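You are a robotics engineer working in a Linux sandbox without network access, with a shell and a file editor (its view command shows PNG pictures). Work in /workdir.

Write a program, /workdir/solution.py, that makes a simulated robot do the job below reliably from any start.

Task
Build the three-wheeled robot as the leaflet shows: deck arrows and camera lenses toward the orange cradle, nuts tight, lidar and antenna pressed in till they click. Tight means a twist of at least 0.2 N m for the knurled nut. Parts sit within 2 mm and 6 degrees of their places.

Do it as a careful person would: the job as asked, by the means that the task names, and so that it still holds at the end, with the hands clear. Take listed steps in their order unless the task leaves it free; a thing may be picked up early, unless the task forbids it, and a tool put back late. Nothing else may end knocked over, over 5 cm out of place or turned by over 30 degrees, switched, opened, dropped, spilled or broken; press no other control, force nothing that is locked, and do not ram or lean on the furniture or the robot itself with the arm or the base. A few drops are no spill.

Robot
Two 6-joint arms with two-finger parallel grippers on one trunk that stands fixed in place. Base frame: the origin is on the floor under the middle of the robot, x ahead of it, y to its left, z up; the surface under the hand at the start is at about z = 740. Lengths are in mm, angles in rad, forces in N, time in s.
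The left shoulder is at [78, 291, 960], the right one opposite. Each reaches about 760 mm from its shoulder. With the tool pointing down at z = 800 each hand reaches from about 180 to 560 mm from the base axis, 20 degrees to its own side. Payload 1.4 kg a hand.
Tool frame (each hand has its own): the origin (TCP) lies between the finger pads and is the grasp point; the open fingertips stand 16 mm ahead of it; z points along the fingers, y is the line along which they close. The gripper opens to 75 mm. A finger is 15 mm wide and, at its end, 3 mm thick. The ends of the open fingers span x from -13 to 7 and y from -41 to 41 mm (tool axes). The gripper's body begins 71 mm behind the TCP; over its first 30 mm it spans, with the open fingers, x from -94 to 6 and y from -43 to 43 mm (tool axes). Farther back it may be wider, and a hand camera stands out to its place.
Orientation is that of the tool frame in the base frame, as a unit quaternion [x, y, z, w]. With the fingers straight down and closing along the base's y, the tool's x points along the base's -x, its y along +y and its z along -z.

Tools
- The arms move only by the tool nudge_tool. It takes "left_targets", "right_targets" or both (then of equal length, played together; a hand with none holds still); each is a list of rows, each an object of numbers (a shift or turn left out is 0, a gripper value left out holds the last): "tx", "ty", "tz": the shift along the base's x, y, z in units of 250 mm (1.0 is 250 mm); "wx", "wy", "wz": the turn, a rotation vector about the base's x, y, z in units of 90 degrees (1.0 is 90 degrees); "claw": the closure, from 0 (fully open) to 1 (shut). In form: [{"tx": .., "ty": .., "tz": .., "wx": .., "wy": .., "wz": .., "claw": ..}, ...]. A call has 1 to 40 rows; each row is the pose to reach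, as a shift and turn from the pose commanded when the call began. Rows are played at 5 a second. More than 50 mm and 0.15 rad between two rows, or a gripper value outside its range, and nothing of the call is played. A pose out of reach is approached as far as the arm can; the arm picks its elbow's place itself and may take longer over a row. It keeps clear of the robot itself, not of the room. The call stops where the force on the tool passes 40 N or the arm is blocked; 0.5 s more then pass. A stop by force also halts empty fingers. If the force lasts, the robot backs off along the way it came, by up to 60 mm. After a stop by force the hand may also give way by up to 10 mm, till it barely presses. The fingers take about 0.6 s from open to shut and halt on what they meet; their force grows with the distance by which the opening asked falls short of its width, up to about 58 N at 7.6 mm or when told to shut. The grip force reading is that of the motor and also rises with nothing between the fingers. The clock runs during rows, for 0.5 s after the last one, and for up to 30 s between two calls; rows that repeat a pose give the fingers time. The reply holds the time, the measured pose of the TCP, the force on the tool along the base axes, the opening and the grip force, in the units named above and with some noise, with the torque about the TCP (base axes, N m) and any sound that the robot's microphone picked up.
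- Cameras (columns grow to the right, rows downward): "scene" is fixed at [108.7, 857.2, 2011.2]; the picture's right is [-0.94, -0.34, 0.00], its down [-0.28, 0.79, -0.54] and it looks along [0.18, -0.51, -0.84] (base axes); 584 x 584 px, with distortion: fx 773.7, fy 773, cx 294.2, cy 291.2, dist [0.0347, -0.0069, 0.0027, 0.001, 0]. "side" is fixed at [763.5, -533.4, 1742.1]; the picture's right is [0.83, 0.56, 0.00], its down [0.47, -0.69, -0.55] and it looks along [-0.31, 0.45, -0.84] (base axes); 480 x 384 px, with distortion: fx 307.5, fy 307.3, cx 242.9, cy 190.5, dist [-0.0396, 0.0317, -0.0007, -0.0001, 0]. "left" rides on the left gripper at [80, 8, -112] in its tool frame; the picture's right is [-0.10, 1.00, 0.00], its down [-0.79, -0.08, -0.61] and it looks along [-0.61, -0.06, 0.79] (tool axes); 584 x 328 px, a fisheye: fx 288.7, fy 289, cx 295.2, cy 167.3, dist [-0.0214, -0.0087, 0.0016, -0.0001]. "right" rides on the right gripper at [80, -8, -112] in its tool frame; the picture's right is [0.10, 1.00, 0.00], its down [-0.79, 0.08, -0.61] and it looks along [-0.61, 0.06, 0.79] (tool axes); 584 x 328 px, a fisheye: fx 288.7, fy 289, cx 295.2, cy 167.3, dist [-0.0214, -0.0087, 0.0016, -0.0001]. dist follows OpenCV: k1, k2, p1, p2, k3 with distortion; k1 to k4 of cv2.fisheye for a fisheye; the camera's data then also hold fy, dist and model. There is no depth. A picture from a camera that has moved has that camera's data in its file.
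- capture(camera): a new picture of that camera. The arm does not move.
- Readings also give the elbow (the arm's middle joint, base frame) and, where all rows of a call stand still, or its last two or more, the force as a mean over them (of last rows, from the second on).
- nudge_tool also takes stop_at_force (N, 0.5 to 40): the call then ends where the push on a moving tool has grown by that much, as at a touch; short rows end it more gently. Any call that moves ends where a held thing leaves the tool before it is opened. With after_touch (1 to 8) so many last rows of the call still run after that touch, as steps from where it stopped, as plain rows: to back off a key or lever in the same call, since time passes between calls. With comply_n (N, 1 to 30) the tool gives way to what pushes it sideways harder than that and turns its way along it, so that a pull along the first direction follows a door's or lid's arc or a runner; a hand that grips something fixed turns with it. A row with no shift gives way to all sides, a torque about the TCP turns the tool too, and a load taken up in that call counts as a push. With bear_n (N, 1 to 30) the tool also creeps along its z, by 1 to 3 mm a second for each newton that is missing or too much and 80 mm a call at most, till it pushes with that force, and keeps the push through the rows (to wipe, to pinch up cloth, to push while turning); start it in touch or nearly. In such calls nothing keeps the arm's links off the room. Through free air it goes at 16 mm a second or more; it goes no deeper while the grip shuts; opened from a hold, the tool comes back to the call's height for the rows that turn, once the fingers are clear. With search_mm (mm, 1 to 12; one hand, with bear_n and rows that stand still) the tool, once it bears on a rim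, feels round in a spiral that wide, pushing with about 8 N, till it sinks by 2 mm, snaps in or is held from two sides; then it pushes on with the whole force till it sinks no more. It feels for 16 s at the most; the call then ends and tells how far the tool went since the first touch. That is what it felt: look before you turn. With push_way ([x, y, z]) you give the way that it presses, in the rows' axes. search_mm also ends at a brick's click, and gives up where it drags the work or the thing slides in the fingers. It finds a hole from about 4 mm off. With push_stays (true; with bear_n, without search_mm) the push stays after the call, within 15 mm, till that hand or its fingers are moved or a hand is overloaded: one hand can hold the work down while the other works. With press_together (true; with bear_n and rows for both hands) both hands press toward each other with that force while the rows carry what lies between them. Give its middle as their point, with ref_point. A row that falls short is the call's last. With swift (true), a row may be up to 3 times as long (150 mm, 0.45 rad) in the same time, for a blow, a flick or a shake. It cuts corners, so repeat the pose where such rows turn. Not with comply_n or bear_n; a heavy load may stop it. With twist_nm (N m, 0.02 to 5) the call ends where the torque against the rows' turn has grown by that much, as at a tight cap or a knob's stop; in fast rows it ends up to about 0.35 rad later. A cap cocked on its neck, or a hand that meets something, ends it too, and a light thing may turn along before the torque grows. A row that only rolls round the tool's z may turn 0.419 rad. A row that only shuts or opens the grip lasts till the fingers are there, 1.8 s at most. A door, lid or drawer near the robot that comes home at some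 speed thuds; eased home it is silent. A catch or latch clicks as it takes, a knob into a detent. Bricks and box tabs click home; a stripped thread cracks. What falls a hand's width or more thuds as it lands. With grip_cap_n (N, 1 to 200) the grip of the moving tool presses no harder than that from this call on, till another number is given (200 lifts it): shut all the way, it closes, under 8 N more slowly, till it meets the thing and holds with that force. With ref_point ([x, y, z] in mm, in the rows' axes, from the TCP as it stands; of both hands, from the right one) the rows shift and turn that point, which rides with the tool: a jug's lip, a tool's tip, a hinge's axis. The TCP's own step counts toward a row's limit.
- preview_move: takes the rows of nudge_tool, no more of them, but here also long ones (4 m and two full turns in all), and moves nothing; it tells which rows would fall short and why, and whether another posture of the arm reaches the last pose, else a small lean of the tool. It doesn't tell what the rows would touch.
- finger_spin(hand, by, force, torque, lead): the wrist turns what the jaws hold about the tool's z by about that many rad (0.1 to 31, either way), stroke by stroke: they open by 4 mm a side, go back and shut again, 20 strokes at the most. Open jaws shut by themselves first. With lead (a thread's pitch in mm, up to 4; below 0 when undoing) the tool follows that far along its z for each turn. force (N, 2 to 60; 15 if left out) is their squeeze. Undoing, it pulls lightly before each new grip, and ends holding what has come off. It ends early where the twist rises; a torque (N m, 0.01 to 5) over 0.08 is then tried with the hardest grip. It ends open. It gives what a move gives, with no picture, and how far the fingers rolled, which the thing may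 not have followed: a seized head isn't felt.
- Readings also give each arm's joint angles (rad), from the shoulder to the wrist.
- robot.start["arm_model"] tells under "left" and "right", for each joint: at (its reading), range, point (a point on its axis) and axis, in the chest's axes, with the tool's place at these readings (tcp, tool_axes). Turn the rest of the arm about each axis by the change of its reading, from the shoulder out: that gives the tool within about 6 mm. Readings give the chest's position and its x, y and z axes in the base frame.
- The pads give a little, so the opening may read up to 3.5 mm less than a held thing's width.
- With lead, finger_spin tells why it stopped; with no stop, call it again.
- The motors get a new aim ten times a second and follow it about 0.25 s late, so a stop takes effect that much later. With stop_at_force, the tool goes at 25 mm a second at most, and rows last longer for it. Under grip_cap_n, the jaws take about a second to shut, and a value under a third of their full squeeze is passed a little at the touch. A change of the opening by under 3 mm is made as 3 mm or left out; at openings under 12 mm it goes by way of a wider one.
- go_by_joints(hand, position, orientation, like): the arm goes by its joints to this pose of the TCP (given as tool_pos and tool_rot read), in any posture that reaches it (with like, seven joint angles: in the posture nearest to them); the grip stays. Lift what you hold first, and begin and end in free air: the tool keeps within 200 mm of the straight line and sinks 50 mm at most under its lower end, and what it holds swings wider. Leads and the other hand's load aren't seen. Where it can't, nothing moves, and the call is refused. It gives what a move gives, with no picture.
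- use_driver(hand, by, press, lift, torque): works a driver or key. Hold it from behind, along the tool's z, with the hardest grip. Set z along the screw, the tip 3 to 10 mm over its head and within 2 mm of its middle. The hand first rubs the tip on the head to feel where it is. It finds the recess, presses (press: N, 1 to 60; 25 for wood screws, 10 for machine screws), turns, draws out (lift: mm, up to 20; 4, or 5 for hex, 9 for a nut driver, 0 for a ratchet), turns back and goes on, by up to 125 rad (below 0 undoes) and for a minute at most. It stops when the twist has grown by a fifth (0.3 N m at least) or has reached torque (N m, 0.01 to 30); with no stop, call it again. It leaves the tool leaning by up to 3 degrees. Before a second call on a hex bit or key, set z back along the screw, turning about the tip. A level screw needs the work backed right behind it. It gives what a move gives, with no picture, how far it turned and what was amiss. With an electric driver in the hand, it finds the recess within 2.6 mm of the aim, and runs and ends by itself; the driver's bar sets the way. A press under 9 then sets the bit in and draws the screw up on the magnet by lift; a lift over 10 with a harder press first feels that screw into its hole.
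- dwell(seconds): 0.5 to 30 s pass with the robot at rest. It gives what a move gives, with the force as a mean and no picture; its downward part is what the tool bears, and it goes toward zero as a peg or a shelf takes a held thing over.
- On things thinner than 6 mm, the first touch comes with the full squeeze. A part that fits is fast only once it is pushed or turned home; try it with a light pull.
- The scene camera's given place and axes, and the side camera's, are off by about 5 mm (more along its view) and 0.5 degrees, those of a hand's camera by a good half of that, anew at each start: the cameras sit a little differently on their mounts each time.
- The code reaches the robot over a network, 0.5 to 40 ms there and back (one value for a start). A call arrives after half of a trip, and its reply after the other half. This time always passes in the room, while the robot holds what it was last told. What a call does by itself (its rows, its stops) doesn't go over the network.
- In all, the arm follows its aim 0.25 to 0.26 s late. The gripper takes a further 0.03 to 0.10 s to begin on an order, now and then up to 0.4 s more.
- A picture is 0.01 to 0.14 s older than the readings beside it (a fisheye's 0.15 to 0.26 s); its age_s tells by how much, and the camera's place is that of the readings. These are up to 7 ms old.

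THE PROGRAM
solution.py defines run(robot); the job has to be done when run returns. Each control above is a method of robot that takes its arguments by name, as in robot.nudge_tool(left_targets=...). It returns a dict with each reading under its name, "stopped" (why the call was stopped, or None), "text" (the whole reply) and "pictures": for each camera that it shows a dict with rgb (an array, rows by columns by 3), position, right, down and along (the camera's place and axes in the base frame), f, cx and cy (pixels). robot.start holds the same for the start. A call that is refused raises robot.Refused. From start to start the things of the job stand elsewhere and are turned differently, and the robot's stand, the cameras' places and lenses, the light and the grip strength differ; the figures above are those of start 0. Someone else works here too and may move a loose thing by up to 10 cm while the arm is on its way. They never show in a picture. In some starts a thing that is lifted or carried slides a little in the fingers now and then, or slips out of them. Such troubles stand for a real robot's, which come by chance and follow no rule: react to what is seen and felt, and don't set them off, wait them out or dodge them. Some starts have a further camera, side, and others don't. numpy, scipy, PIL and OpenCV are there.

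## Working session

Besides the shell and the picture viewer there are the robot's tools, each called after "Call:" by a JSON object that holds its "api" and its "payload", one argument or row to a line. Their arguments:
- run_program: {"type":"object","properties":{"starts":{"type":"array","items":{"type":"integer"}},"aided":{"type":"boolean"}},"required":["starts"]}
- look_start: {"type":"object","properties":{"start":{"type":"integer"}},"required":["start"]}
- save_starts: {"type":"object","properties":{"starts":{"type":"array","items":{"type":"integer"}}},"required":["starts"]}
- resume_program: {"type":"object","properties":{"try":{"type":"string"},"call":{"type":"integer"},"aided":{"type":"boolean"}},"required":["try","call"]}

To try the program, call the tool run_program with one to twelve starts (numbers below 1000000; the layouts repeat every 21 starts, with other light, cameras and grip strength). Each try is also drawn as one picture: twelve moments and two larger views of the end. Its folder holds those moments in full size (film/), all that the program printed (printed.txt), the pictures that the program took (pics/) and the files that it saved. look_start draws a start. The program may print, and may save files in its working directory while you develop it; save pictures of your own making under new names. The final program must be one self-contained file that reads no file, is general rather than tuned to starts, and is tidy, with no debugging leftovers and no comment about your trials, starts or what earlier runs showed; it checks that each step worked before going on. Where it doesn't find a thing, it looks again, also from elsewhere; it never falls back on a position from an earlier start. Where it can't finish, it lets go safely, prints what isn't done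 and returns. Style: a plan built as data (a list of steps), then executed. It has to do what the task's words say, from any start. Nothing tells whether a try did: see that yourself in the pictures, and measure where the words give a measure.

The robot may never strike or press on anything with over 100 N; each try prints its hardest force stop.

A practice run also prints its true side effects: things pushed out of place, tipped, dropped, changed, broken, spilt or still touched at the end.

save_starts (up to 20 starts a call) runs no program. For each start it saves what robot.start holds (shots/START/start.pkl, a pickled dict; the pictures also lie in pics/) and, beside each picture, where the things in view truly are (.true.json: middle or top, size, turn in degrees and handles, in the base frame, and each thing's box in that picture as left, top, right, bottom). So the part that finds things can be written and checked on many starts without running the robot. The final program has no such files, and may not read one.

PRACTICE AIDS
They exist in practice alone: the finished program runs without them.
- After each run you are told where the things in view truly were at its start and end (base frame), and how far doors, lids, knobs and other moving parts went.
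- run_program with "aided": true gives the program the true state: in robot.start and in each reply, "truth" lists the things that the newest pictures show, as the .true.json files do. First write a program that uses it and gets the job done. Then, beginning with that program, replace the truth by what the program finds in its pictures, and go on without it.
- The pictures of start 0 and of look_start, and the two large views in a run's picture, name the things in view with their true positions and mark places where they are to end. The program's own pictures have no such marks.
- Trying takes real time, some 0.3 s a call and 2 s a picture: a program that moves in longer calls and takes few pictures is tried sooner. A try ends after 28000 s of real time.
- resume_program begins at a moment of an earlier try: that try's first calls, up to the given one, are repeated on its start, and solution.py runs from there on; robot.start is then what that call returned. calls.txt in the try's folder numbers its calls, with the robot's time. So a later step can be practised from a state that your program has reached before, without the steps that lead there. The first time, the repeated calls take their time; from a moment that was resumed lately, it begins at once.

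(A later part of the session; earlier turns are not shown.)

```bash
cd /workdir && cat dev/dims.py dev/dims.json dev/base.py dev/devvis.py
```

```text
# parametric models for offline fitting
D0=dict(
 plate_top=28,plate_t=4,hex_a=95,hex_b=80,stud_r=64.5,stud_w=3,stud_top=132,cr_in=57,cr_out=95,cr_w=18.5,cr_t=4,cr_h=10,lip_w=13,lip_t=4,
 blk_in=81,blk_out=90,blk_w=15,blk_top=33,blk_mid=24,wood_a=94,wood_b=79,
 deck_r=85,deck_t=5,hole_r=3.6,bat_x=-7,bat_hx=18.7,bat_hy=36.7,bat_top=17,wall=3,cmp_x=53,cmp_hx=17.7,cmp_hy=28.7,cmp_top=12,
 ar_x=-12,ar_y=60,uar_x=-27,uar_y=-49,
 cam_x=57,cam_hx=12.7,cam_hy=33.7,cam_top=11,ring_r=18.5,ring_in=10.5,ring_top=18,sock_x=-31,sock_y=52,sock_r=7.5,sock_in=4,sock_top=15,
 db_x=15,db_y=18,db_z=16,mot_r=12.5,cap_r=12.5,mot_end=-51,cap=-44,wh_in=20,wh_out=41,wh_r=25.5,hub_r=19,
 sp_r=7,sp_in=3.6,sh_l=15,lg_l=25,nut_r=13,nut_top=17,nut_mid=6,nut_hub=8,nut_in=3,
 bt_x=36,bt_y=18,bt_z=30,cp_x=28,cp_y=17,cp_z=22,st_x=12,st_y=33,st_z=28,
 li_r=22,li_top=42,li_bot=10,li_peg=10,li_r2=20,li_mid=22,li_cap=39,li_r3=20.5,an_r=6,an_bot=14,an_mid=36,an_top=88,an_r1=4,an_r2=3,cp_fin=17,cp_fx=24,cp_fy=13,st_wy=30,st_w0=10,st_w1=26,lb_x=24,lb_y=12,
 ar_w=11.5,ar_l=14,ar_t=11,ar_s=5,
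 f_z0=16,f_z1=-11,f_z2=-40,f_x0=6.6,f_x1=7,f_x2=7.4,f_b0=-6,f_b1=-30,f_b2=-60,f_t0=2.7,f_t1=7.3,f_t2=19,f_i0=0,f_i1=0,f_i2=1.5,f_u0=2,f_u1=3,f_u2=7)
def models(d):
    g=type('d',(),d); M={}
    def hexa(a,b):
        w=(b-a*.5)/np.sin(np.pi/3); return [carry(turn('z',k*2*np.pi/3),(a,s*w,0))[:2] for k in range(3) for s in(-1,1)]
    def cradle(m): return [box(xs,(s*y0,s*(g.cr_w+g.cr_t)),(g.plate_top,g.plate_top+g.cr_h),m) for s in(-1,1) for xs,y0 in(((g.cr_in,g.cr_out),g.cr_w),((g.cr_in,g.cr_in+g.lip_t),g.lip_w),((g.cr_out-g.lip_t,g.cr_out),g.lip_w))]
    M['chassis']=[prism(hexa(g.hex_a,g.hex_b),g.plate_top-g.plate_t,g.plate_top,'plate'),prism(hexa(g.wood_a,g.wood_b),0,g.plate_top-g.plate_t,'wood'),*cradle('orange'),*threefold(cradle('black'))[6:],
      *threefold([cylinder(g.stud_w,g.plate_top,g.stud_top,'steel',(-g.stud_r,0),sides=16),box((-g.blk_out,-g.blk_in),(-g.blk_w,g.blk_w),(g.blk_mid,g.blk_top),'dark'),box((-g.blk_out,-g.wood_b),(-g.blk_w,g.blk_w),(0,g.blk_mid),'wood')])]
    holes=threefold([cylinder(g.hole_r,1,g.deck_t+.05,'hole',(-g.stud_r,0),sides=12)])
    def arrow(x,y): return [prism([(x+7,y-g.ar_w),(x+7,y+g.ar_w),(x+7+g.ar_l,y)],1,g.deck_t+.1,'orange'),box((x+7-g.ar_t,x+7),(y-g.ar_s,y+g.ar_s),(1,g.deck_t+.1),'orange')]
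    M['lower']=[cylinder(g.deck_r,0,g.deck_t,'teal',sides=72),*holes,*rim(g.bat_x,g.bat_hx,g.bat_hy,g.wall,g.deck_t,g.bat_top),*rim(g.cmp_x,g.cmp_hx,g.cmp_hy,g.wall,g.deck_t,g.cmp_top),*arrow(g.ar_x,g.ar_y),*arrow(g.ar_x,-g.ar_y)]
    M['upper']=[cylinder(g.deck_r,0,g.deck_t,'white',sides=72),*holes,*rim(g.cam_x,g.cam_hx,g.cam_hy,g.wall,g.deck_t,g.cam_top),cylinder(g.ring_r,g.deck_t,g.ring_top,'black',sides=32),cylinder(g.ring_in,g.deck_t,g.ring_top+.05,'hole'),
      cylinder(g.sock_r,g.deck_t,g.sock_top,'brass',(g.sock_x,g.sock_y)),cylinder(g.sock_in,g.deck_t,g.sock_top+.05,'hole',(g.sock_x,g.sock_y),sides=12),*arrow(g.uar_x-8,g.uar_y)]
    M['drive']=[box((-g.db_x,g.db_x),(-g.db_y,g.db_y),(-g.db_z,g.db_z),'alloy'),*moved(turn('y',np.pi/2),[cylinder(g.mot_r,g.cap,-g.db_x,'steel'),cylinder(g.cap_r,g.mot_end,g.cap,'black'),cylinder(g.wh_r,g.wh_in,g.wh_out,'rubber'),cylinder(g.hub_r,g.wh_in,g.wh_out+.5,'blue')])]
    for n,l,m in(('short',g.sh_l,'black'),('long',g.lg_l,'red')): M[n]=[cylinder(g.sp_r,-l,l,m),cylinder(g.sp_in,-l-.05,l+.05,'hole',sides=12)]
    M['nut']=[cylinder(g.nut_r,g.nut_mid,g.nut_top,'brass'),cylinder(g.nut_hub,0,g.nut_mid,'brass'),cylinder(g.nut_in,-.05,g.nut_top+.05,'hole',sides=12)]
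    M['battery']=[box((-g.bt_y,g.bt_y),(-g.bt_x,g.bt_x),(0,g.bt_z),'yellow'),box((-g.lb_y,g.lb_y),(-g.lb_x,g.lb_x),(1,g.bt_z+.1),'label')]
    M['computer']=[box((-g.cp_y,g.cp_y),(-g.cp_x,g.cp_x),(0,g.cp_fin),'purple'),box((-g.cp_fy,g.cp_fy),(-g.cp_fx,g.cp_fx),(g.cp_fin,g.cp_z),'fins')]
    M['stereo']=[box((-g.st_x,g.st_x),(-g.st_y,g.st_y),(0,g.st_z),'alloy'),box((0,g.st_x+.2),(-g.st_wy,g.st_wy),(g.st_w0,g.st_w1),'black')]
    M['lidar']=[cylinder(g.li_r,g.li_bot,g.li_mid,'dark',sides=32),cylinder(g.li_r2,g.li_mid,g.li_cap,'black',sides=32),cylinder(g.li_r3,g.li_cap,g.li_top,'dark',sides=32),cylinder(g.li_peg,0,g.li_bot,'black')]
    M['antenna']=[cylinder(g.an_r,g.an_bot,g.an_mid,'black',sides=16),cylinder(g.an_r1,g.an_mid,g.an_top,'black',top_radius=g.an_r2,sides=16)]
    def sec(k): z,x,b,t,i,u=(d[f'f_{c}{k}'] for c in 'zxbtiu'); return [(x,i,z),(x,t,z),(b,i,z),(b,u,z)]
    f=[(np.array(sec(k)+sec(k+1),float),'gripper') for k in range(2)]
    M['finger+']=f; M['finger-']=[(p*(1,-1,1),m) for p,m in f]
    M['palm']=[box((-96,10),(-70,70),(-90,-38),'unknown')]
    return M
{"plate_top": 29.907244108425864, "plate_t": 4.025773541303135, "hex_a": 96.7157026018587, "hex_b": 80.01961063447887, "stud_r": 66.01253424338321, "stud_w": 2.833465172338305, "stud_top": 130.5770546066358, "cr_in": 59.914284012786396, "cr_out": 96.17616447748206, "cr_w": 18.735816305365766, "cr_t": 3.444033033061337, "cr_h": 11.441979132682706, "lip_w": 14.138102784905207, "lip_t": 3.4383519337940784, "blk_in": 80.97006503226609, "blk_out": 89.81315262759875, "blk_w": 14.749321319713797, "blk_top": 33.403228568260346, "blk_mid": 26.402815486021574, "wood_a": 92.69634624404353, "wood_b": 75.79861377778032, "deck_r": 86.06787356538383, "deck_t": 3.4940874671562043, "hole_r": 3.246962555431273, "bat_x":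 -8.128553347404889, "bat_hx": 18.9599281008344, "bat_hy": 36.9290569377151, "bat_top": 16.024648041973816, "wall": 2.236440755820693, "cmp_x": 52.075709100762616, "cmp_hx": 17.926093098253954, "cmp_hy": 28.924200352938616, "cmp_top": 11.038725524154101, "ar_x": -19.80725195615816, "ar_y": 62.17167905495764, "uar_x": -26.541463900540062, "uar_y": -50.06417176482399, "cam_x": 57.86976133537648, "cam_hx": 12.861753760539843, "cam_hy": 33.8606988350052, "cam_top": 11.00918875322961, "ring_r": 18.476282151379404, "ring_in": 10.101772937300865, "ring_top": 17.02729960356354, "sock_x": -30.25328213028853, "sock_y": 52.03502951324958, "sock_r": 7.509325058806042, "sock_in": 3.583355061625625, "sock_top": 12.620659384931672, "db_x": 13.558265744165958, "db_y": 17.526962287493713, "db_z": 14.458739131672273, "mot_r": 11.906966978667059, "cap_r": 11.852992047724094, "mot_end": -51.541761606394445, "cap": -43.72507125987689, "wh_in": 19.034591700195254, "wh_out": 39.49150134800188, "wh_r": 25.579717946937443, "hub_r": 18.528326319378877, "sp_r": 6.9656191921083215, "sp_in": 3.0256633787091487, "sh_l": 15, "lg_l": 25, "nut_r": 13.105797538776201, "nut_top": 17, "nut_mid": 6.336954050984263, "nut_hub": 5.8690578052030276, "nut_in": 2.8246232237461295, "bt_x": 35.479315509018576, "bt_y": 17.63341055461699, "bt_z": 30, "cp_x": 27.629152638922438, "cp_y": 16.47302189327442, "cp_z": 22, "st_x": 11.30431553193597, "st_y": 32.304992384115074, "st_z": 28, "li_r": 24.652933166954746, "li_top": 43.34526309495696, "li_bot": 8.304051603609542, "li_peg": 9.114732045853312, "li_r2": 23.104080192112846, "li_mid": 22.32281754963823, "li_cap": 43.39930527818437, "li_r3": 23.914724516372203, "an_r": 6.348697059117211, "an_bot": 14.57282334551881, "an_mid": 39.01465366102826, "an_top": 92.49244804889636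, "an_r1": 4.62449702650531, "an_r2": 3.6244318731353853, "cp_fin": 16.73954061718063, "cp_fx": 22.5154611225888, "cp_fy": 12.896169148541365, "st_wy": 32.09133800248104, "st_w0": 10.883130092024357, "st_w1": 26.82938375076881, "lb_x": 25.011656987828825, "lb_y": 11.9667599679457, "ar_w": 13.177944856719005, "ar_l": 15.58481029609792, "ar_t": 10.295818472720333, "ar_s": 4.834854133296009, "f_z0": 14.327226734725084, "f_z1": -12.424511248303038, "f_z2": -40, "f_x0": 6.610544492800303, "f_x1": 6.582147479714355, "f_x2": 7.097835763921219, "f_b0": -4.597283777655386, "f_b1": -28.919318883160603, "f_b2": -60.0, "f_t0": 2.6853555259835327, "f_t1": 7.4898372538040165, "f_t2": 18.377499344356767, "f_i0": 0, "f_i1": 0.35436852741684577, "f_i2": 2.1130835364594374, "f_u0": 2.0, "f_u1": 3.0, "f_u2": 7.0}import pickle,json,glob,numpy as np,cv2
from scipy.spatial.transform import Rotation as Rot
def load(i): return pickle.load(open(f'/workdir/shots/{i}/start.pkl','rb'))
def things(i):
    out={}
    for f in glob.glob(f'/workdir/shots/{i}/pics/*.true.json'):
        for t in json.load(open(f))['things']:
            out[(t['name'],tuple(t['centre']))]=t
    return list(out.values())
def loadpic(path):
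    d=json.load(open(path[:-4]+'.json')); d['rgb']=cv2.imread(path)[...,::-1].copy(); return d
def camT(p):
    R=np.array([p['right'],p['down'],p['along']],float).T
    u,_,v=np.linalg.svd(R); T=np.eye(4); T[:3,:3]=u@v; T[:3,3]=p['position']; return T
def proj(p,X,T=None):
    if T is None: T=camT(p)
    c=(np.asarray(X,float)-T[:3,3])@T[:3,:3]
    k=p['dist']
    if p['model']=='fisheye':
        r=np.hypot(c[...,0],c[...,1])+1e-9; th=np.arctan2(r,c[...,2]); t2=th*th
        d=th*(1+t2*(k[0]+t2*(k[1]+t2*(k[2]+t2*k[3]))))/r
        x,y=c[...,0]*d,c[...,1]*d
    else:
        x,y=c[...,0]/c[...,2],c[...,1]/c[...,2]; r2=x*x+y*y
        g=1+r2*(k[0]+r2*(k[1]+r2*k[4]))
        x,y=x*g+2*k[2]*x*y+k[3]*(r2+2*x*x), y*g+k[2]*(r2+2*y*y)+2*k[3]*x*y
    return np.stack([x*p['f']+p['cx'],y*p['fy']+p['cy']],-1)
def ortho(p,z,x0,x1,y0,y1,s=1.0,T=None):
    xs=np.arange(x1,x0,-1/s); ys=np.arange(y1,y0,-1/s)
    X,Y=np.meshgrid(xs,ys,indexing='ij')
    uv=proj(p,np.stack([X,Y,np.full_like(X,z)],-1),T).astype(np.float32)
    return cv2.remap(p['rgb'],uv[...,0],uv[...,1],cv2.INTER_CUBIC)
def save(path,rgb): cv2.imwrite(path,np.ascontiguousarray(rgb[...,::-1]))
def rays(p,uv):
    uv=np.asarray(uv,float); x=(uv[...,0]-p['cx'])/p['f']; y=(uv[...,1]-p['cy'])/p['fy']; k=p['dist']
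    if p['model']=='fisheye':
        d=np.hypot(x,y)+1e-12; th=d.copy()
        for _ in range(8): t2=th*th; th=d/(1+t2*(k[0]+t2*(k[1]+t2*(k[2]+t2*k[3]))))
        return np.stack([x/d*np.sin(th),y/d*np.sin(th),np.cos(th)],-1)
    a,b=x.copy(),y.copy()
    for _ in range(8):
        r2=a*a+b*b; g=1+r2*(k[0]+r2*(k[1]+r2*k[4]))
        a,b=(x-2*k[2]*a*b-k[3]*(r2+2*a*a))/g,(y-k[2]*(r2+2*b*b)-2*k[3]*a*b)/g
    v=np.stack([a,b,np.ones_like(a)],-1); return v/np.linalg.norm(v,axis=-1,keepdims=True)
def runlog(run): return pickle.load(open(glob.glob(f'/workdir/runs/{run}*/log.pkl')[0],'rb'))
def pics(run): return [e for e in runlog(run) if e['kind']=='pic']
import sys,pickle,glob,json,time,os
sys.path.insert(0,'/workdir/dev')
for f in ('src/a_math.py','src/b_shapes.py','dev/dims.py'): exec(open('/workdir/'+f).read())
from base import runlog,pics,load,things,save
np.set_printoptions(precision=2,suppress=True,linewidth=200)
DIM=dict(D0)
if os.path.exists('/workdir/dev/dims.json'): DIM.update(json.load(open('/workdir/dev/dims.json')))
SHAPES={k:Shape(v) for k,v in models(DIM).items()}
JOINT_ERRORS={'zero':(.7,.7,.7,2,2,2),'sag':(0,.08,.12,.6,.6,0),'play':(.2,.2,.2,.3,.3,.3),'rest':(.2,.2,.2,.3,.3,.3)}
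EDGE_COUNT,EDGE_NOISE=30,.45
exec(open('/workdir/src/d_vision.py').read())
def read(S,r):
    for h in HANDS:
        q=np.array(r[h+'_joint angles']); s=SIDE[h]; q=np.array([s*q[0],q[1],q[3],q[4],s*(q[5]-np.pi/2),s*q[6]])
        S.read(h,q,pose(Rotation.from_quat(r[h+'_tool_rot']).as_matrix(),r[h+'_tool_pos']),r[h+'_gripper_width'])
def draw(S,pic,bodies,sc=2,label=''):
    im=cv2.resize((255*(pic.rgb/255.)**.75).astype(np.uint8),None,fx=sc,fy=sc,interpolation=cv2.INTER_CUBIC)
    for b in bodies:
        e=S.edges(pic,b,1500)
        if e is None: continue
        for p,t in zip(e.pixels,e.trust):
            x,y=np.round((p+.5)*sc-.5).astype(int); im[y:y+1+(sc>2),x:x+1+(sc>2)]=(0,255,0) if t>.9 else (255,0,255)
    cv2.putText(im,str(label),(4,14),0,.5,(255,255,0),1); return im
def sheet(ims,cols,path='/workdir/tmp/a.png'):
    H=max(i.shape[0] for i in ims);W=max(i.shape[1] for i in ims); m=np.zeros(((len(ims)+cols-1)//cols*H,cols*W,3),np.uint8)
    for k,i in enumerate(ims): m[k//cols*H:k//cols*H+i.shape[0],k%cols*W:k%cols*W+i.shape[1]]=i
    save(path,m)
def truthpose(t):
    n=t['name']; c=np.array(t['centre']); Y=turn('z',radians(t['yaw'])); P=pose(at=c)@Y
    if n=='drive unit': return 'drive',P@turn('y',-radians(t['tilt']))@shift(4.5)
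    if 'spacer' in n: return n.split()[0],P@turn('y',radians(t['tilt']))
    if 'deck' in n: return n.split()[0],P@turn('z',-np.pi/2)@shift(z=-t['size'][2]/2)
    k={'robot battery':'battery','robot computer':'computer','stereo camera':'stereo','knurled nut':'nut'}[n]
    return k,P@turn('z',-np.pi/2)@shift(z=-t['size'][2]/2)
```

```bash
cd /workdir && cat dev/explore_lib.py dev/explore2.py dev/seq.py; cat tmp/jm2.py; cat dev/fingers.py
```

```text
import numpy as np, pickle
from scipy.spatial.transform import Rotation as Rot
np.set_printoptions(precision=2,suppress=True,linewidth=200)
def Rx(a): c,s=np.cos(a),np.sin(a); return np.array([[1,0,0],[0,c,-s],[0,s,c]])
def Ry(a): c,s=np.cos(a),np.sin(a); return np.array([[c,0,s],[0,1,0],[-s,0,c]])
def Rz(a): c,s=np.cos(a),np.sin(a); return np.array([[c,-s,0],[s,c,0],[0,0,1]])
def pose(R=np.eye(3),p=(0,0,0)):
    T=np.eye(4); T[:3,:3]=R; T[:3,3]=p; return T
def inv(T): return pose(T[:3,:3].T,-T[:3,:3].T@T[:3,3])
def logR(R): return Rot.from_matrix(R).as_rotvec()
def expR(w): return Rot.from_rotvec(w).as_matrix()
SIDE={'left':-1,'right':1}
LO=np.array([-2.5,-1.535,0.035,-1.535,-1.535,-2.059]); HI=np.array([2.5,2.059,3.054,1.535,1.535,2.059])
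def base(h): return np.array([60.,-300.*SIDE[h],960.])
def fk(h,q):
    R=Rz(q[0]); p=base(h)+R@[20,0,0]
    p=p+R@Ry(q[1])@[0,0,264]; p=p+R@Ry(q[1]+q[2])@[-60,0,245]
    R=R@Ry(q[1]+q[2]+q[3]); p=p+R@[0,0,74]; R=R@Rx(q[4])@Rz(q[5])
    return pose(R,p+R@[44,0,166.3])
def ik(h,T):
    R=T[:3,:3]; W=T[:3,3]-R@[44,0,166.3]-base(h)
    a=np.arctan2(W[1],W[0]); M=Rz(-a)@R
    b=-np.arcsin(M[1,2]); pitch=np.arctan2(M[0,2],M[2,2])%(2*np.pi); c=np.arctan2(M[1,0],M[1,1])
    x=np.hypot(W[0],W[1])-20-74*np.sin(pitch); z=W[2]-74*np.cos(pitch)
    L1,L2=264,np.hypot(60,245); cs=(x*x+z*z-L1*L1-L2*L2)/(2*L1*L2)
    if abs(cs)>1: return None
    e=np.arccos(cs); q1=np.arctan2(x,z)-np.arctan2(L2*np.sin(e),L1+L2*np.cos(e)); q2=e+np.arctan2(60,245)
    q=np.array([a,q1,q2,pitch-q1-q2,b,c])
    return q if (q>LO+.02).all() and (q<HI-.02).all() else None
def joints(h,r):
    q=np.array(r[h+'_joint angles']); s=SIDE[h]
    return np.array([s*q[0],q[1],q[3],q[4],s*(q[5]-np.pi/2),s*q[6]])
def readT(h,r): return pose(Rot.from_quat(r[h+'_tool_rot']).as_matrix(),r[h+'_tool_pos'])
def toolR(az,tilt,roll=0,side=0):
    return Rz(np.radians(az))@Ry(np.pi-np.radians(tilt))@Rx(np.radians(side))@Rz(np.radians(roll))
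class X:
    def __init__(s,robot):
        s.robot=robot; s.r=robot.start; s.cmd={h:readT(h,s.r) for h in SIDE}; s.log=[]; s.n=0
    def T(s,h): return readT(h,s.r)
    def rows(s,h,Ts,claw=None,**kw):
        T0=s.cmd[h]; rows=[]
        for T in Ts:
            d=(T[:3,3]-T0[:3,3])/250; w=logR(T[:3,:3]@T0[:3,:3].T)/(np.pi/2)
            row=dict(zip(('tx','ty','tz','wx','wy','wz'),map(float,[*d,*w])))
            if claw is not None: row['claw']=claw
            rows.append(row)
        r=s.r=s.robot.nudge_tool(**{h+'_targets':rows},**kw); s.cmd[h]=Ts[-1]
        extra={k:v for k,v in r.items() if not any(k.startswith(p) for p in('left_','right_','chest','text','pictures','truth','left joints','right joints')) and k!='t' and v is not None}
        if extra: print('  !',extra)
        if r['stopped'] or any('out of reach' in k for k in r): s.cmd[h]=s.T(h)
        s.log.append(dict(kind='move',h=h,cmd=Ts[-1],r={k:v for k,v in r.items() if k!='pictures'}))
        return r
    def line(s,h,T,step=40,claw=None,hold=1,**kw):
        T0=s.cmd[h]; d=T[:3,3]-T0[:3,3]; w=logR(T[:3,:3]@T0[:3,:3].T)
        n=int(max(np.linalg.norm(d)/step,np.linalg.norm(w)/0.13))+1
        return s.rows(h,[pose(expR(w*i/n)@T0[:3,:3],T0[:3,3]+d*i/n) for i in range(1,n+1)]+[T]*hold,claw,**kw)
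    def go(s,h,T,claw=None,zmin=None):
        q0=ik(h,s.cmd[h]); q1=ik(h,T)
        if q1 is None: print('unreachable',T[:3,3]); return None
        if q0 is None: q0=joints(h,s.r)
        n=2
        while True:
            Ts=[fk(h,q0+(q1-q0)*i/n) for i in range(n+1)]
            if max(np.linalg.norm(a[:3,3]-b[:3,3])/42 for a,b in zip(Ts,Ts[1:]))<1 and max(np.linalg.norm(logR(a[:3,:3]@b[:3,:3].T))/.13 for a,b in zip(Ts,Ts[1:]))<1: break
            n+=1
        return s.rows(h,Ts[1:]+[T,T],claw)
    def cap(s,c,tag=''):
        r=s.robot.capture(camera=c); s.n+=1
        s.log.append(dict(kind='pic',cam=c,tag=tag,pic=r['pictures'][c],r={k:v for k,v in s.r.items() if k!='pictures'},truth=r.get('truth')))
        return r
    def view(s,h,target,dist,tilt,roll=0,side=0,ang=20,zmin=0,tag=''):
        az=np.degrees(np.arctan2(*(np.array(target)-base(h))[1::-1]))
        R=toolR(az,tilt,roll,side); d=R@Ry(-np.radians(ang))@[0,0,1]
        while True:
            p=np.array(target)-d*dist-R@[80,-8*SIDE[h],-112]
            if p[2]>=zmin: break
            dist+=5
        if s.go(h,pose(R,p)) is None: return
        print('view',s.n,tag,h,dist,s.T(h)[:3,3]-p,np.degrees(logR(s.T(h)[:3,:3]@R.T)),s.r[h+'_force'])
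        return s.cap(h,tag)
    def dump(s): pickle.dump(s.log,open('log.pkl','wb'))
def hand_points(h,w=75):
    P=[]
    for s in(-1,1):
        for z,x0,t in((16,-8,3),(0,-22,7),(-20,-42,14),(-40,-62,22),(-55,-92,28),(-71,-96,28)):
            P+=[(x,s*(w/2+y),z) for x in np.linspace(x0,8,4) for y in(0,t)]
    P+=[(x,y,z) for x in(-94,-44,6) for y in(-43,0,43) for z in(-60,-101)]
    P+=[(-44+31*np.cos(a),31*np.sin(a),z) for a in np.arange(8)*np.pi/4 for z in(-130,-160,-190)]
    P+=[(84+x,-8*SIDE[h]+y,-118+z) for x in(-14,14) for y in(-16,16) for z in(-14,14)]+[(x,0,-120) for x in(10,30,50)]
    return np.array(P,float)
class Room:
    def __init__(s,truth,C,extra=()):
        s.obs=[(t['centre'][0],t['centre'][1],max(t['size'][:2])/2*1.1 if t['tilt']<50 else 30,t['foot_top_z'][1]) for t in truth]+list(extra)
        s.obs+=[(C[0],C[1],108,785),(C[0]+80,C[1]-390,15,860),(C[0]+40,C[1]-390,70,765)]+[(C[0]+64.5*np.cos(a),C[1]+64.5*np.sin(a),5,875) for a in np.radians([0,120,240])]
        s.obs=np.array(s.obs); s.C=C
    def ok(s,h,T,m=22):
        P=hand_points(h)@T[:3,:3].T+T[:3,3]
        if P[:,2].min()<750+m: return False
        d=np.hypot(P[:,None,0]-s.obs[:,0],P[:,None,1]-s.obs[:,1])-s.obs[:,2]
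        if ((d<m+8)&(P[:,2:]<s.obs[:,3]+m)).any(): return False
        if (P[:,0]>s.C[0]+200+.25*(P[:,2]-740)).any(): return False
        return not (P[:,0]<165).any()
    def path(s,h,q0,q1): return all(s.ok(h,fk(h,q0+(q1-q0)*u),15) for u in np.linspace(0,1,25)[1:])
def safe_go(x,room,h,T):
    q0=ik(h,x.cmd[h]); q0=joints(h,x.r) if q0 is None else q0; q1=ik(h,T)
    if room.path(h,q0,q1): x.go(h,T); return True
    for up in(40,80,120,160):
        A,B=[pose(M[:3,:3],M[:3,3]+[0,0,up]) for M in(x.cmd[h],T)]; qa,qb=ik(h,A),ik(h,B)
        if qa is None or qb is None: continue
        if room.path(h,qa,qb): x.line(h,A,hold=0); x.go(h,B); x.line(h,T); return True
    return False
rng=np.random.default_rng(0)
def orbit(x,room,h,target,n,d0,d1,tag):
    az=np.degrees(np.arctan2(*(np.array(target)-base(h))[1::-1])); C=[]
    for _ in range(2500):
        R=toolR(az+rng.uniform(-10,10),rng.uniform(-20,70),rng.uniform(-105,105),rng.uniform(-50,50))
        d=R@Ry(-np.radians(rng.uniform(16,27)))@Rx(np.radians(rng.uniform(-15,15)))@[0,0,1]; dist=rng.uniform(d0,d1)
        T=pose(R,np.array(target)-d*dist-R@[80,-8*SIDE[h],-112]); q=ik(h,T)
        if q is not None and q[2]>.6 and abs(q[3:5]).max()<1.4 and room.ok(h,T): C.append((T,d,dist,q))
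    if not C: print('none',tag); return
    D=np.array([c[1] for c in C]); pen=np.array([c[2] for c in C])/d1*.8; sel=[int(np.argmin(D[:,2]+pen*.3))]
    while len(sel)<n: sel.append(int(np.argmax(np.min(np.linalg.norm(D[:,None]-D[sel],axis=2),1)*(1.6-pen))))
    while sel:
        q=joints(h,x.r); i=min(sel,key=lambda i:np.linalg.norm(C[i][3]-q)); sel.remove(i)
        if safe_go(x,room,h,C[i][0]): x.cap(h,tag); print(x.n,tag,f'{C[i][2]:.0f}',f'el{np.degrees(np.arcsin(-C[i][1][2])):.0f} az{np.degrees(np.arctan2(D[i,1],D[i,0])):.0f}',end='; ')
    print()
exec(open('/workdir/dev/devvis.py').read())
SETS={'007':(17,(425,80),[('lidar',341,-398),('antenna',508,-310),('nut',535,-440)]),'008':(17,(425,80),[('lidar',341,-398),('antenna',508,-310),('nut',535,-440)]),'005':(12,(375,30),[('antenna',458,-360)])}
def sequence(run):
    lay,C,extra=SETS[run]; S=Sight()
    ch=S.add('chassis',shift(*C,BENCH)@turn('z',np.pi),spread(1,1,.01,.01,.01,.3)); S.bench_area=np.array([[C[0]-220,C[1]-630],[C[0]+480,C[1]+560]])
    for t in things(lay):
        k,T=truthpose(t)
        if t['tilt']>50: T=pose(at=t['centre'])@turn('z',radians(t['yaw']))@turn('x',np.pi/2)
        S.add(k,T,spread(.4,.4,.3,.3,.3,.5) if t['tilt']==0 else spread(1,1,1,8,8,8))
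    for k,x,y in extra: S.add(k,shift(x,y,BENCH),spread(4,4,.05,.05,.05,.1))
    P=[];n=0
    for e in runlog(run):
        read(S,e['r'])
        if e['kind']!='pic': continue
        n+=1
        if run=='005' and n<4 or run=='008' and (n<5 or 13<n<17) or run=='007' and n in(25,26,36,37,38,39,42,43): continue
        if run=='008' and n==17: S.forget([b for b in S.bodies if b.kind=='computer'][0])
        p=S.take(e['cam'],e['pic']); p.name=f'{run}:{n}'; out=[]
        order=sorted(S.bodies,key=lambda b:-b.shape.radius/norm(S.where(b)[:3,3]-S.where(p)[:3,3]))
        for b in order:
            if b.shape.radius/norm(S.where(b)[:3,3]-S.where(p)[:3,3])<.04: continue
            s=S.fit(p,b)
            if s is not None: out.append(s)
        p.T=S.where(p); p.good=sum(s>.45 for s in out); print(n,f'{p.good}/{len(out)}',end=' ')
        if p.good: P.append(p)
    for p in P: p.T=S.where(p)
    print()
    for h in HANDS: print(h,*[f'{b} {np.degrees(S.belief.values[h,b])}' for b in JOINT_ERRORS if b!='rest'],twist_between(np.eye(4),S.belief.values[h,'mount']))
    return S,P
if __name__=='__main__':
    D={}
    for run in SETS:
        S,P=sequence(run)
        D[run]=dict(bodies=[(b.kind,S.where(b)) for b in S.bodies],pics={p.name:p.T for p in P},mount={h:S.belief.values[h,'mount'] for h in HANDS})
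    pickle.dump(D,open('/workdir/tmp/seq.pkl','wb'))
exec(open('/workdir/tmp/jm.py').read().split('def fit')[0])
def chain(h,q,G):
    f=pose(at=arm_base(h)); fr=[]; gs=[]
    for k,a in enumerate(JOINT_AXES):
        f=f@pose(at=LINKS[k]); gs.append(f); f=f@twisted(np.eye(4),G[k])@turn(a,q[k]); fr.append(f)
    return f@pose(at=LINKS[6]),gs
def fit(key,terms,geo,show=False,only=None):
    h=key[1]; L=[l for l in D[key] if not only or l[4][:3]==only]; nt=6*len(terms)
    x=np.zeros(nt+42); W=1/np.r_[.6,.6,.6,radians([.15]*3)]
    P=np.r_[np.concatenate([np.full(6,1/radians(s)) for t,s in terms.values()]),np.concatenate([1/np.r_[[a]*3,radians([b]*3)] for a,b in geo]),[1/3]*3,[1/radians(.3)]*3]
    for it in range(8):
        A=[];b=[];Js=[]
        for q,R,T,d,_ in L:
            f=[t(h,q,d) for t,_ in terms.values()]; qq=q+sum(x[6*i:6*i+6]*v for i,v in enumerate(f)); F,gs=chain(h,qq,x[nt:nt+36].reshape(6,6)); C=F@inverse(tool_at(h,q))@R; M=C@twisted(np.eye(4),x[-6:]); J=jacobian(h,qq,M[:3,3])
            A.append(np.hstack([J*v for v in f]+[twist_at(M[:3,3]-g[:3,3])@twist_axes(g) for g in gs]+[twist_axes(C)])*W[:,None]); b.append(twist_between(M,T)*W); Js.append(J)
        b=np.array(b); w=1/(1+(b**2).sum(1)/25); AA=np.vstack([a*np.sqrt(u) for a,u in zip(A,w)]+[np.diag(P)]); bb=np.r_[(b*np.sqrt(w)[:,None]).ravel(),-P*x]
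        x+=np.linalg.lstsq(AA,bb,rcond=None)[0]
    r=b/W; sd=np.sqrt(np.diag(np.linalg.inv(AA.T@AA)))
    print(key,'mad mm',1.48*np.median(abs(r[:,:3]),0),'deg',np.degrees(1.48*np.median(abs(r[:,3:]),0)),'mount',x[-6:-3],np.degrees(x[-3:]))
    for i,t in enumerate(terms): print('    ',t,np.degrees(x[6*i:6*i+6]),'±',np.degrees(sd[6*i:6*i+6]))
    for k,g in enumerate(x[nt:nt+36].reshape(6,6)):
        if geo[k][0]>.1: print('     geo',k,g[:3],np.degrees(g[3:]))
    if show:
        for (q,R,T,d,n),J,rr in zip(L,Js,r): print(n,np.degrees(q).round(0),d,np.degrees(np.linalg.solve(J,rr)),rr[:3])
T2={'zero':(lambda h,q,d:np.ones(6),3),'sag':(lambda h,q,d:gravity_load(h,q),1),'play':(lambda h,q,d:d,.5)}
if __name__=='__main__':
  for geo in([(8,1)]+[(.001,.001)]*5,[(8,1)]+[(3,.5)]*5):
    print('=====')
    for k in D: fit(k,T2,geo)
exec(open('/workdir/dev/batch.py').read().split("\nif __na"+"me__")[0])
from explore_lib import readT
from base import camT
S=Still(); S.bench_area=np.array([[-1e4,-1e4],[1e4,1e4]]); obs=[]
def add(key,cam,pic,r,hand=None):
    p=Picture(cam,pic); p.balance(np.median(p.rgb[10:110,200:400].reshape(-1,3),0)+1.); hand=hand or cam
    obs.append((key,p,inverse(readT(hand,r))@p.read_pose,r[hand+'_gripper_width']))
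for i in range(40):
    s=load(i)
    for h in HANDS: add((i,h),h,s['pictures'][h],s)
for n,e in enumerate(pics('006')):
    if n<8: add((9,e['cam']),e['cam'],e['pic'],e['r'])
for run,st in(('007',38),('005',12)):
    for e in pics(run)[4::2]:
        if e['cam'] in HANDS: add((st,e['cam']),e['cam'],e['pic'],e['r'])
keys=list(dict.fromkeys(o[0] for o in obs)); path='/workdir/tmp/mounts.pkl'
mount=pickle.load(open(path,'rb')) if os.path.exists(path) else {k:np.eye(4) for k in keys}
free=[n for n in D0 if n[:2]=='f_' and n not in('f_z2','f_i0')]
def stage(o):
    key,p,rel,w=o; G=shift(z=1000)@turn('y',np.pi); S.bodies=[]
    for k,y in(('finger+',w/2),('finger-',-w/2),('palm',0)): b=Body(k,SHAPES[k]); b.T=G@shift(y=y); S.bodies.append(b)
    p.T=G@rel@mount[key]; return G@rel
for width in map(float,sys.argv[1:]):
    SHAPES={k:Shape(v) for k,v in models(DIM).items() if k[:4] in('fing','palm')}; c0=corners(DIM); dC={k:[(corners({**DIM,n:DIM[n]+.01})[k]-c0[k])/.01 for n in free] for k in('finger+','finger-')}
    F=len(free); N=F+6*len(keys); H=np.zeros((N,N)); g=np.zeros(N); st=[]
    for o in obs:
        C=stage(o); p=o[1]; i=F+6*keys.index(o[0]); cols=[*range(F),*range(i,i+6)]
        for b in S.bodies[:2]:
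            e=S.edges(p,b,400)
            if e is None: continue
            S.search(p,e,int(2+2*width)); f=e.scores/(1+(e.offsets/width)**2)**2; k=f.argmax(1)[:,None]; f,r=(np.take_along_axis(a,k,1)[:,0] for a in(f,e.offsets))
            w=f/.5**2*.3; sh=b.shape; gl=e.slopes[:,:3]@b.T[:3,:3]; u=sh.edge_part[e.index]; J=[]
            for dc in dC[b.kind]: a,c=dc[sh.edge_ends[e.index].T]; J.append(((a*(1-u)+c*u)*gl).sum(1))
            J=np.c_[np.array(J).T,-e.slopes@twist_at(b.T[:3,3]-p.T[:3,3])@twist_axes(C)]; H[np.ix_(cols,cols)]+=(J.T*w)@J; g[cols]+=(J.T*w)@r; st.append((f.mean(),np.sqrt(w@r**2/w.sum())))
    W=np.linalg.inv(spread(1.8,1.8,3.5,.25,.25,.25))
    for j,k in enumerate(keys): s=slice(F+6*j,F+6*j+6); H[s,s]+=W; g[s]-=W@twist_between(np.eye(4),mount[k])
    for i,n in enumerate(free): H[i,i]+=1/3**2+1/3**2; g[i]+=(D0[n]-DIM[n])/3**2
    x=np.linalg.solve(H,g)
    for i,n in enumerate(free): DIM[n]=float(DIM[n]+x[i])
    for j,k in enumerate(keys): mount[k]=twisted(mount[k],x[F+6*j:F+6*j+6])
    print(width,np.mean(st,0),abs(x[:F]).max().round(2),end=' | ')
print(); print(' '.join(f'{n[2:]}={DIM[n]:.1f}' for n in free)); pickle.dump(mount,open(path,'wb')); json.dump(DIM,open('/workdir/dev/dims.json','w'))
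for h in HANDS:
    M=np.array([twist_between(np.eye(4),mount[k]) for k in keys if k[1]==h])*np.r_[1,1,1,[57.3]*3]; print(h,M.mean(0),M.std(0))
for k in keys:
    if k[0] in(12,38): print(k,twist_between(np.eye(4),mount[k])*np.r_[1,1,1,[57.3]*3])
ims=[]
for o in [obs[i] for i in(8,51,82,84)]: stage(o); ims.append(draw(S,o[1],S.bodies[:2],3)[380:860,450:1350])
sheet(ims,2)
```

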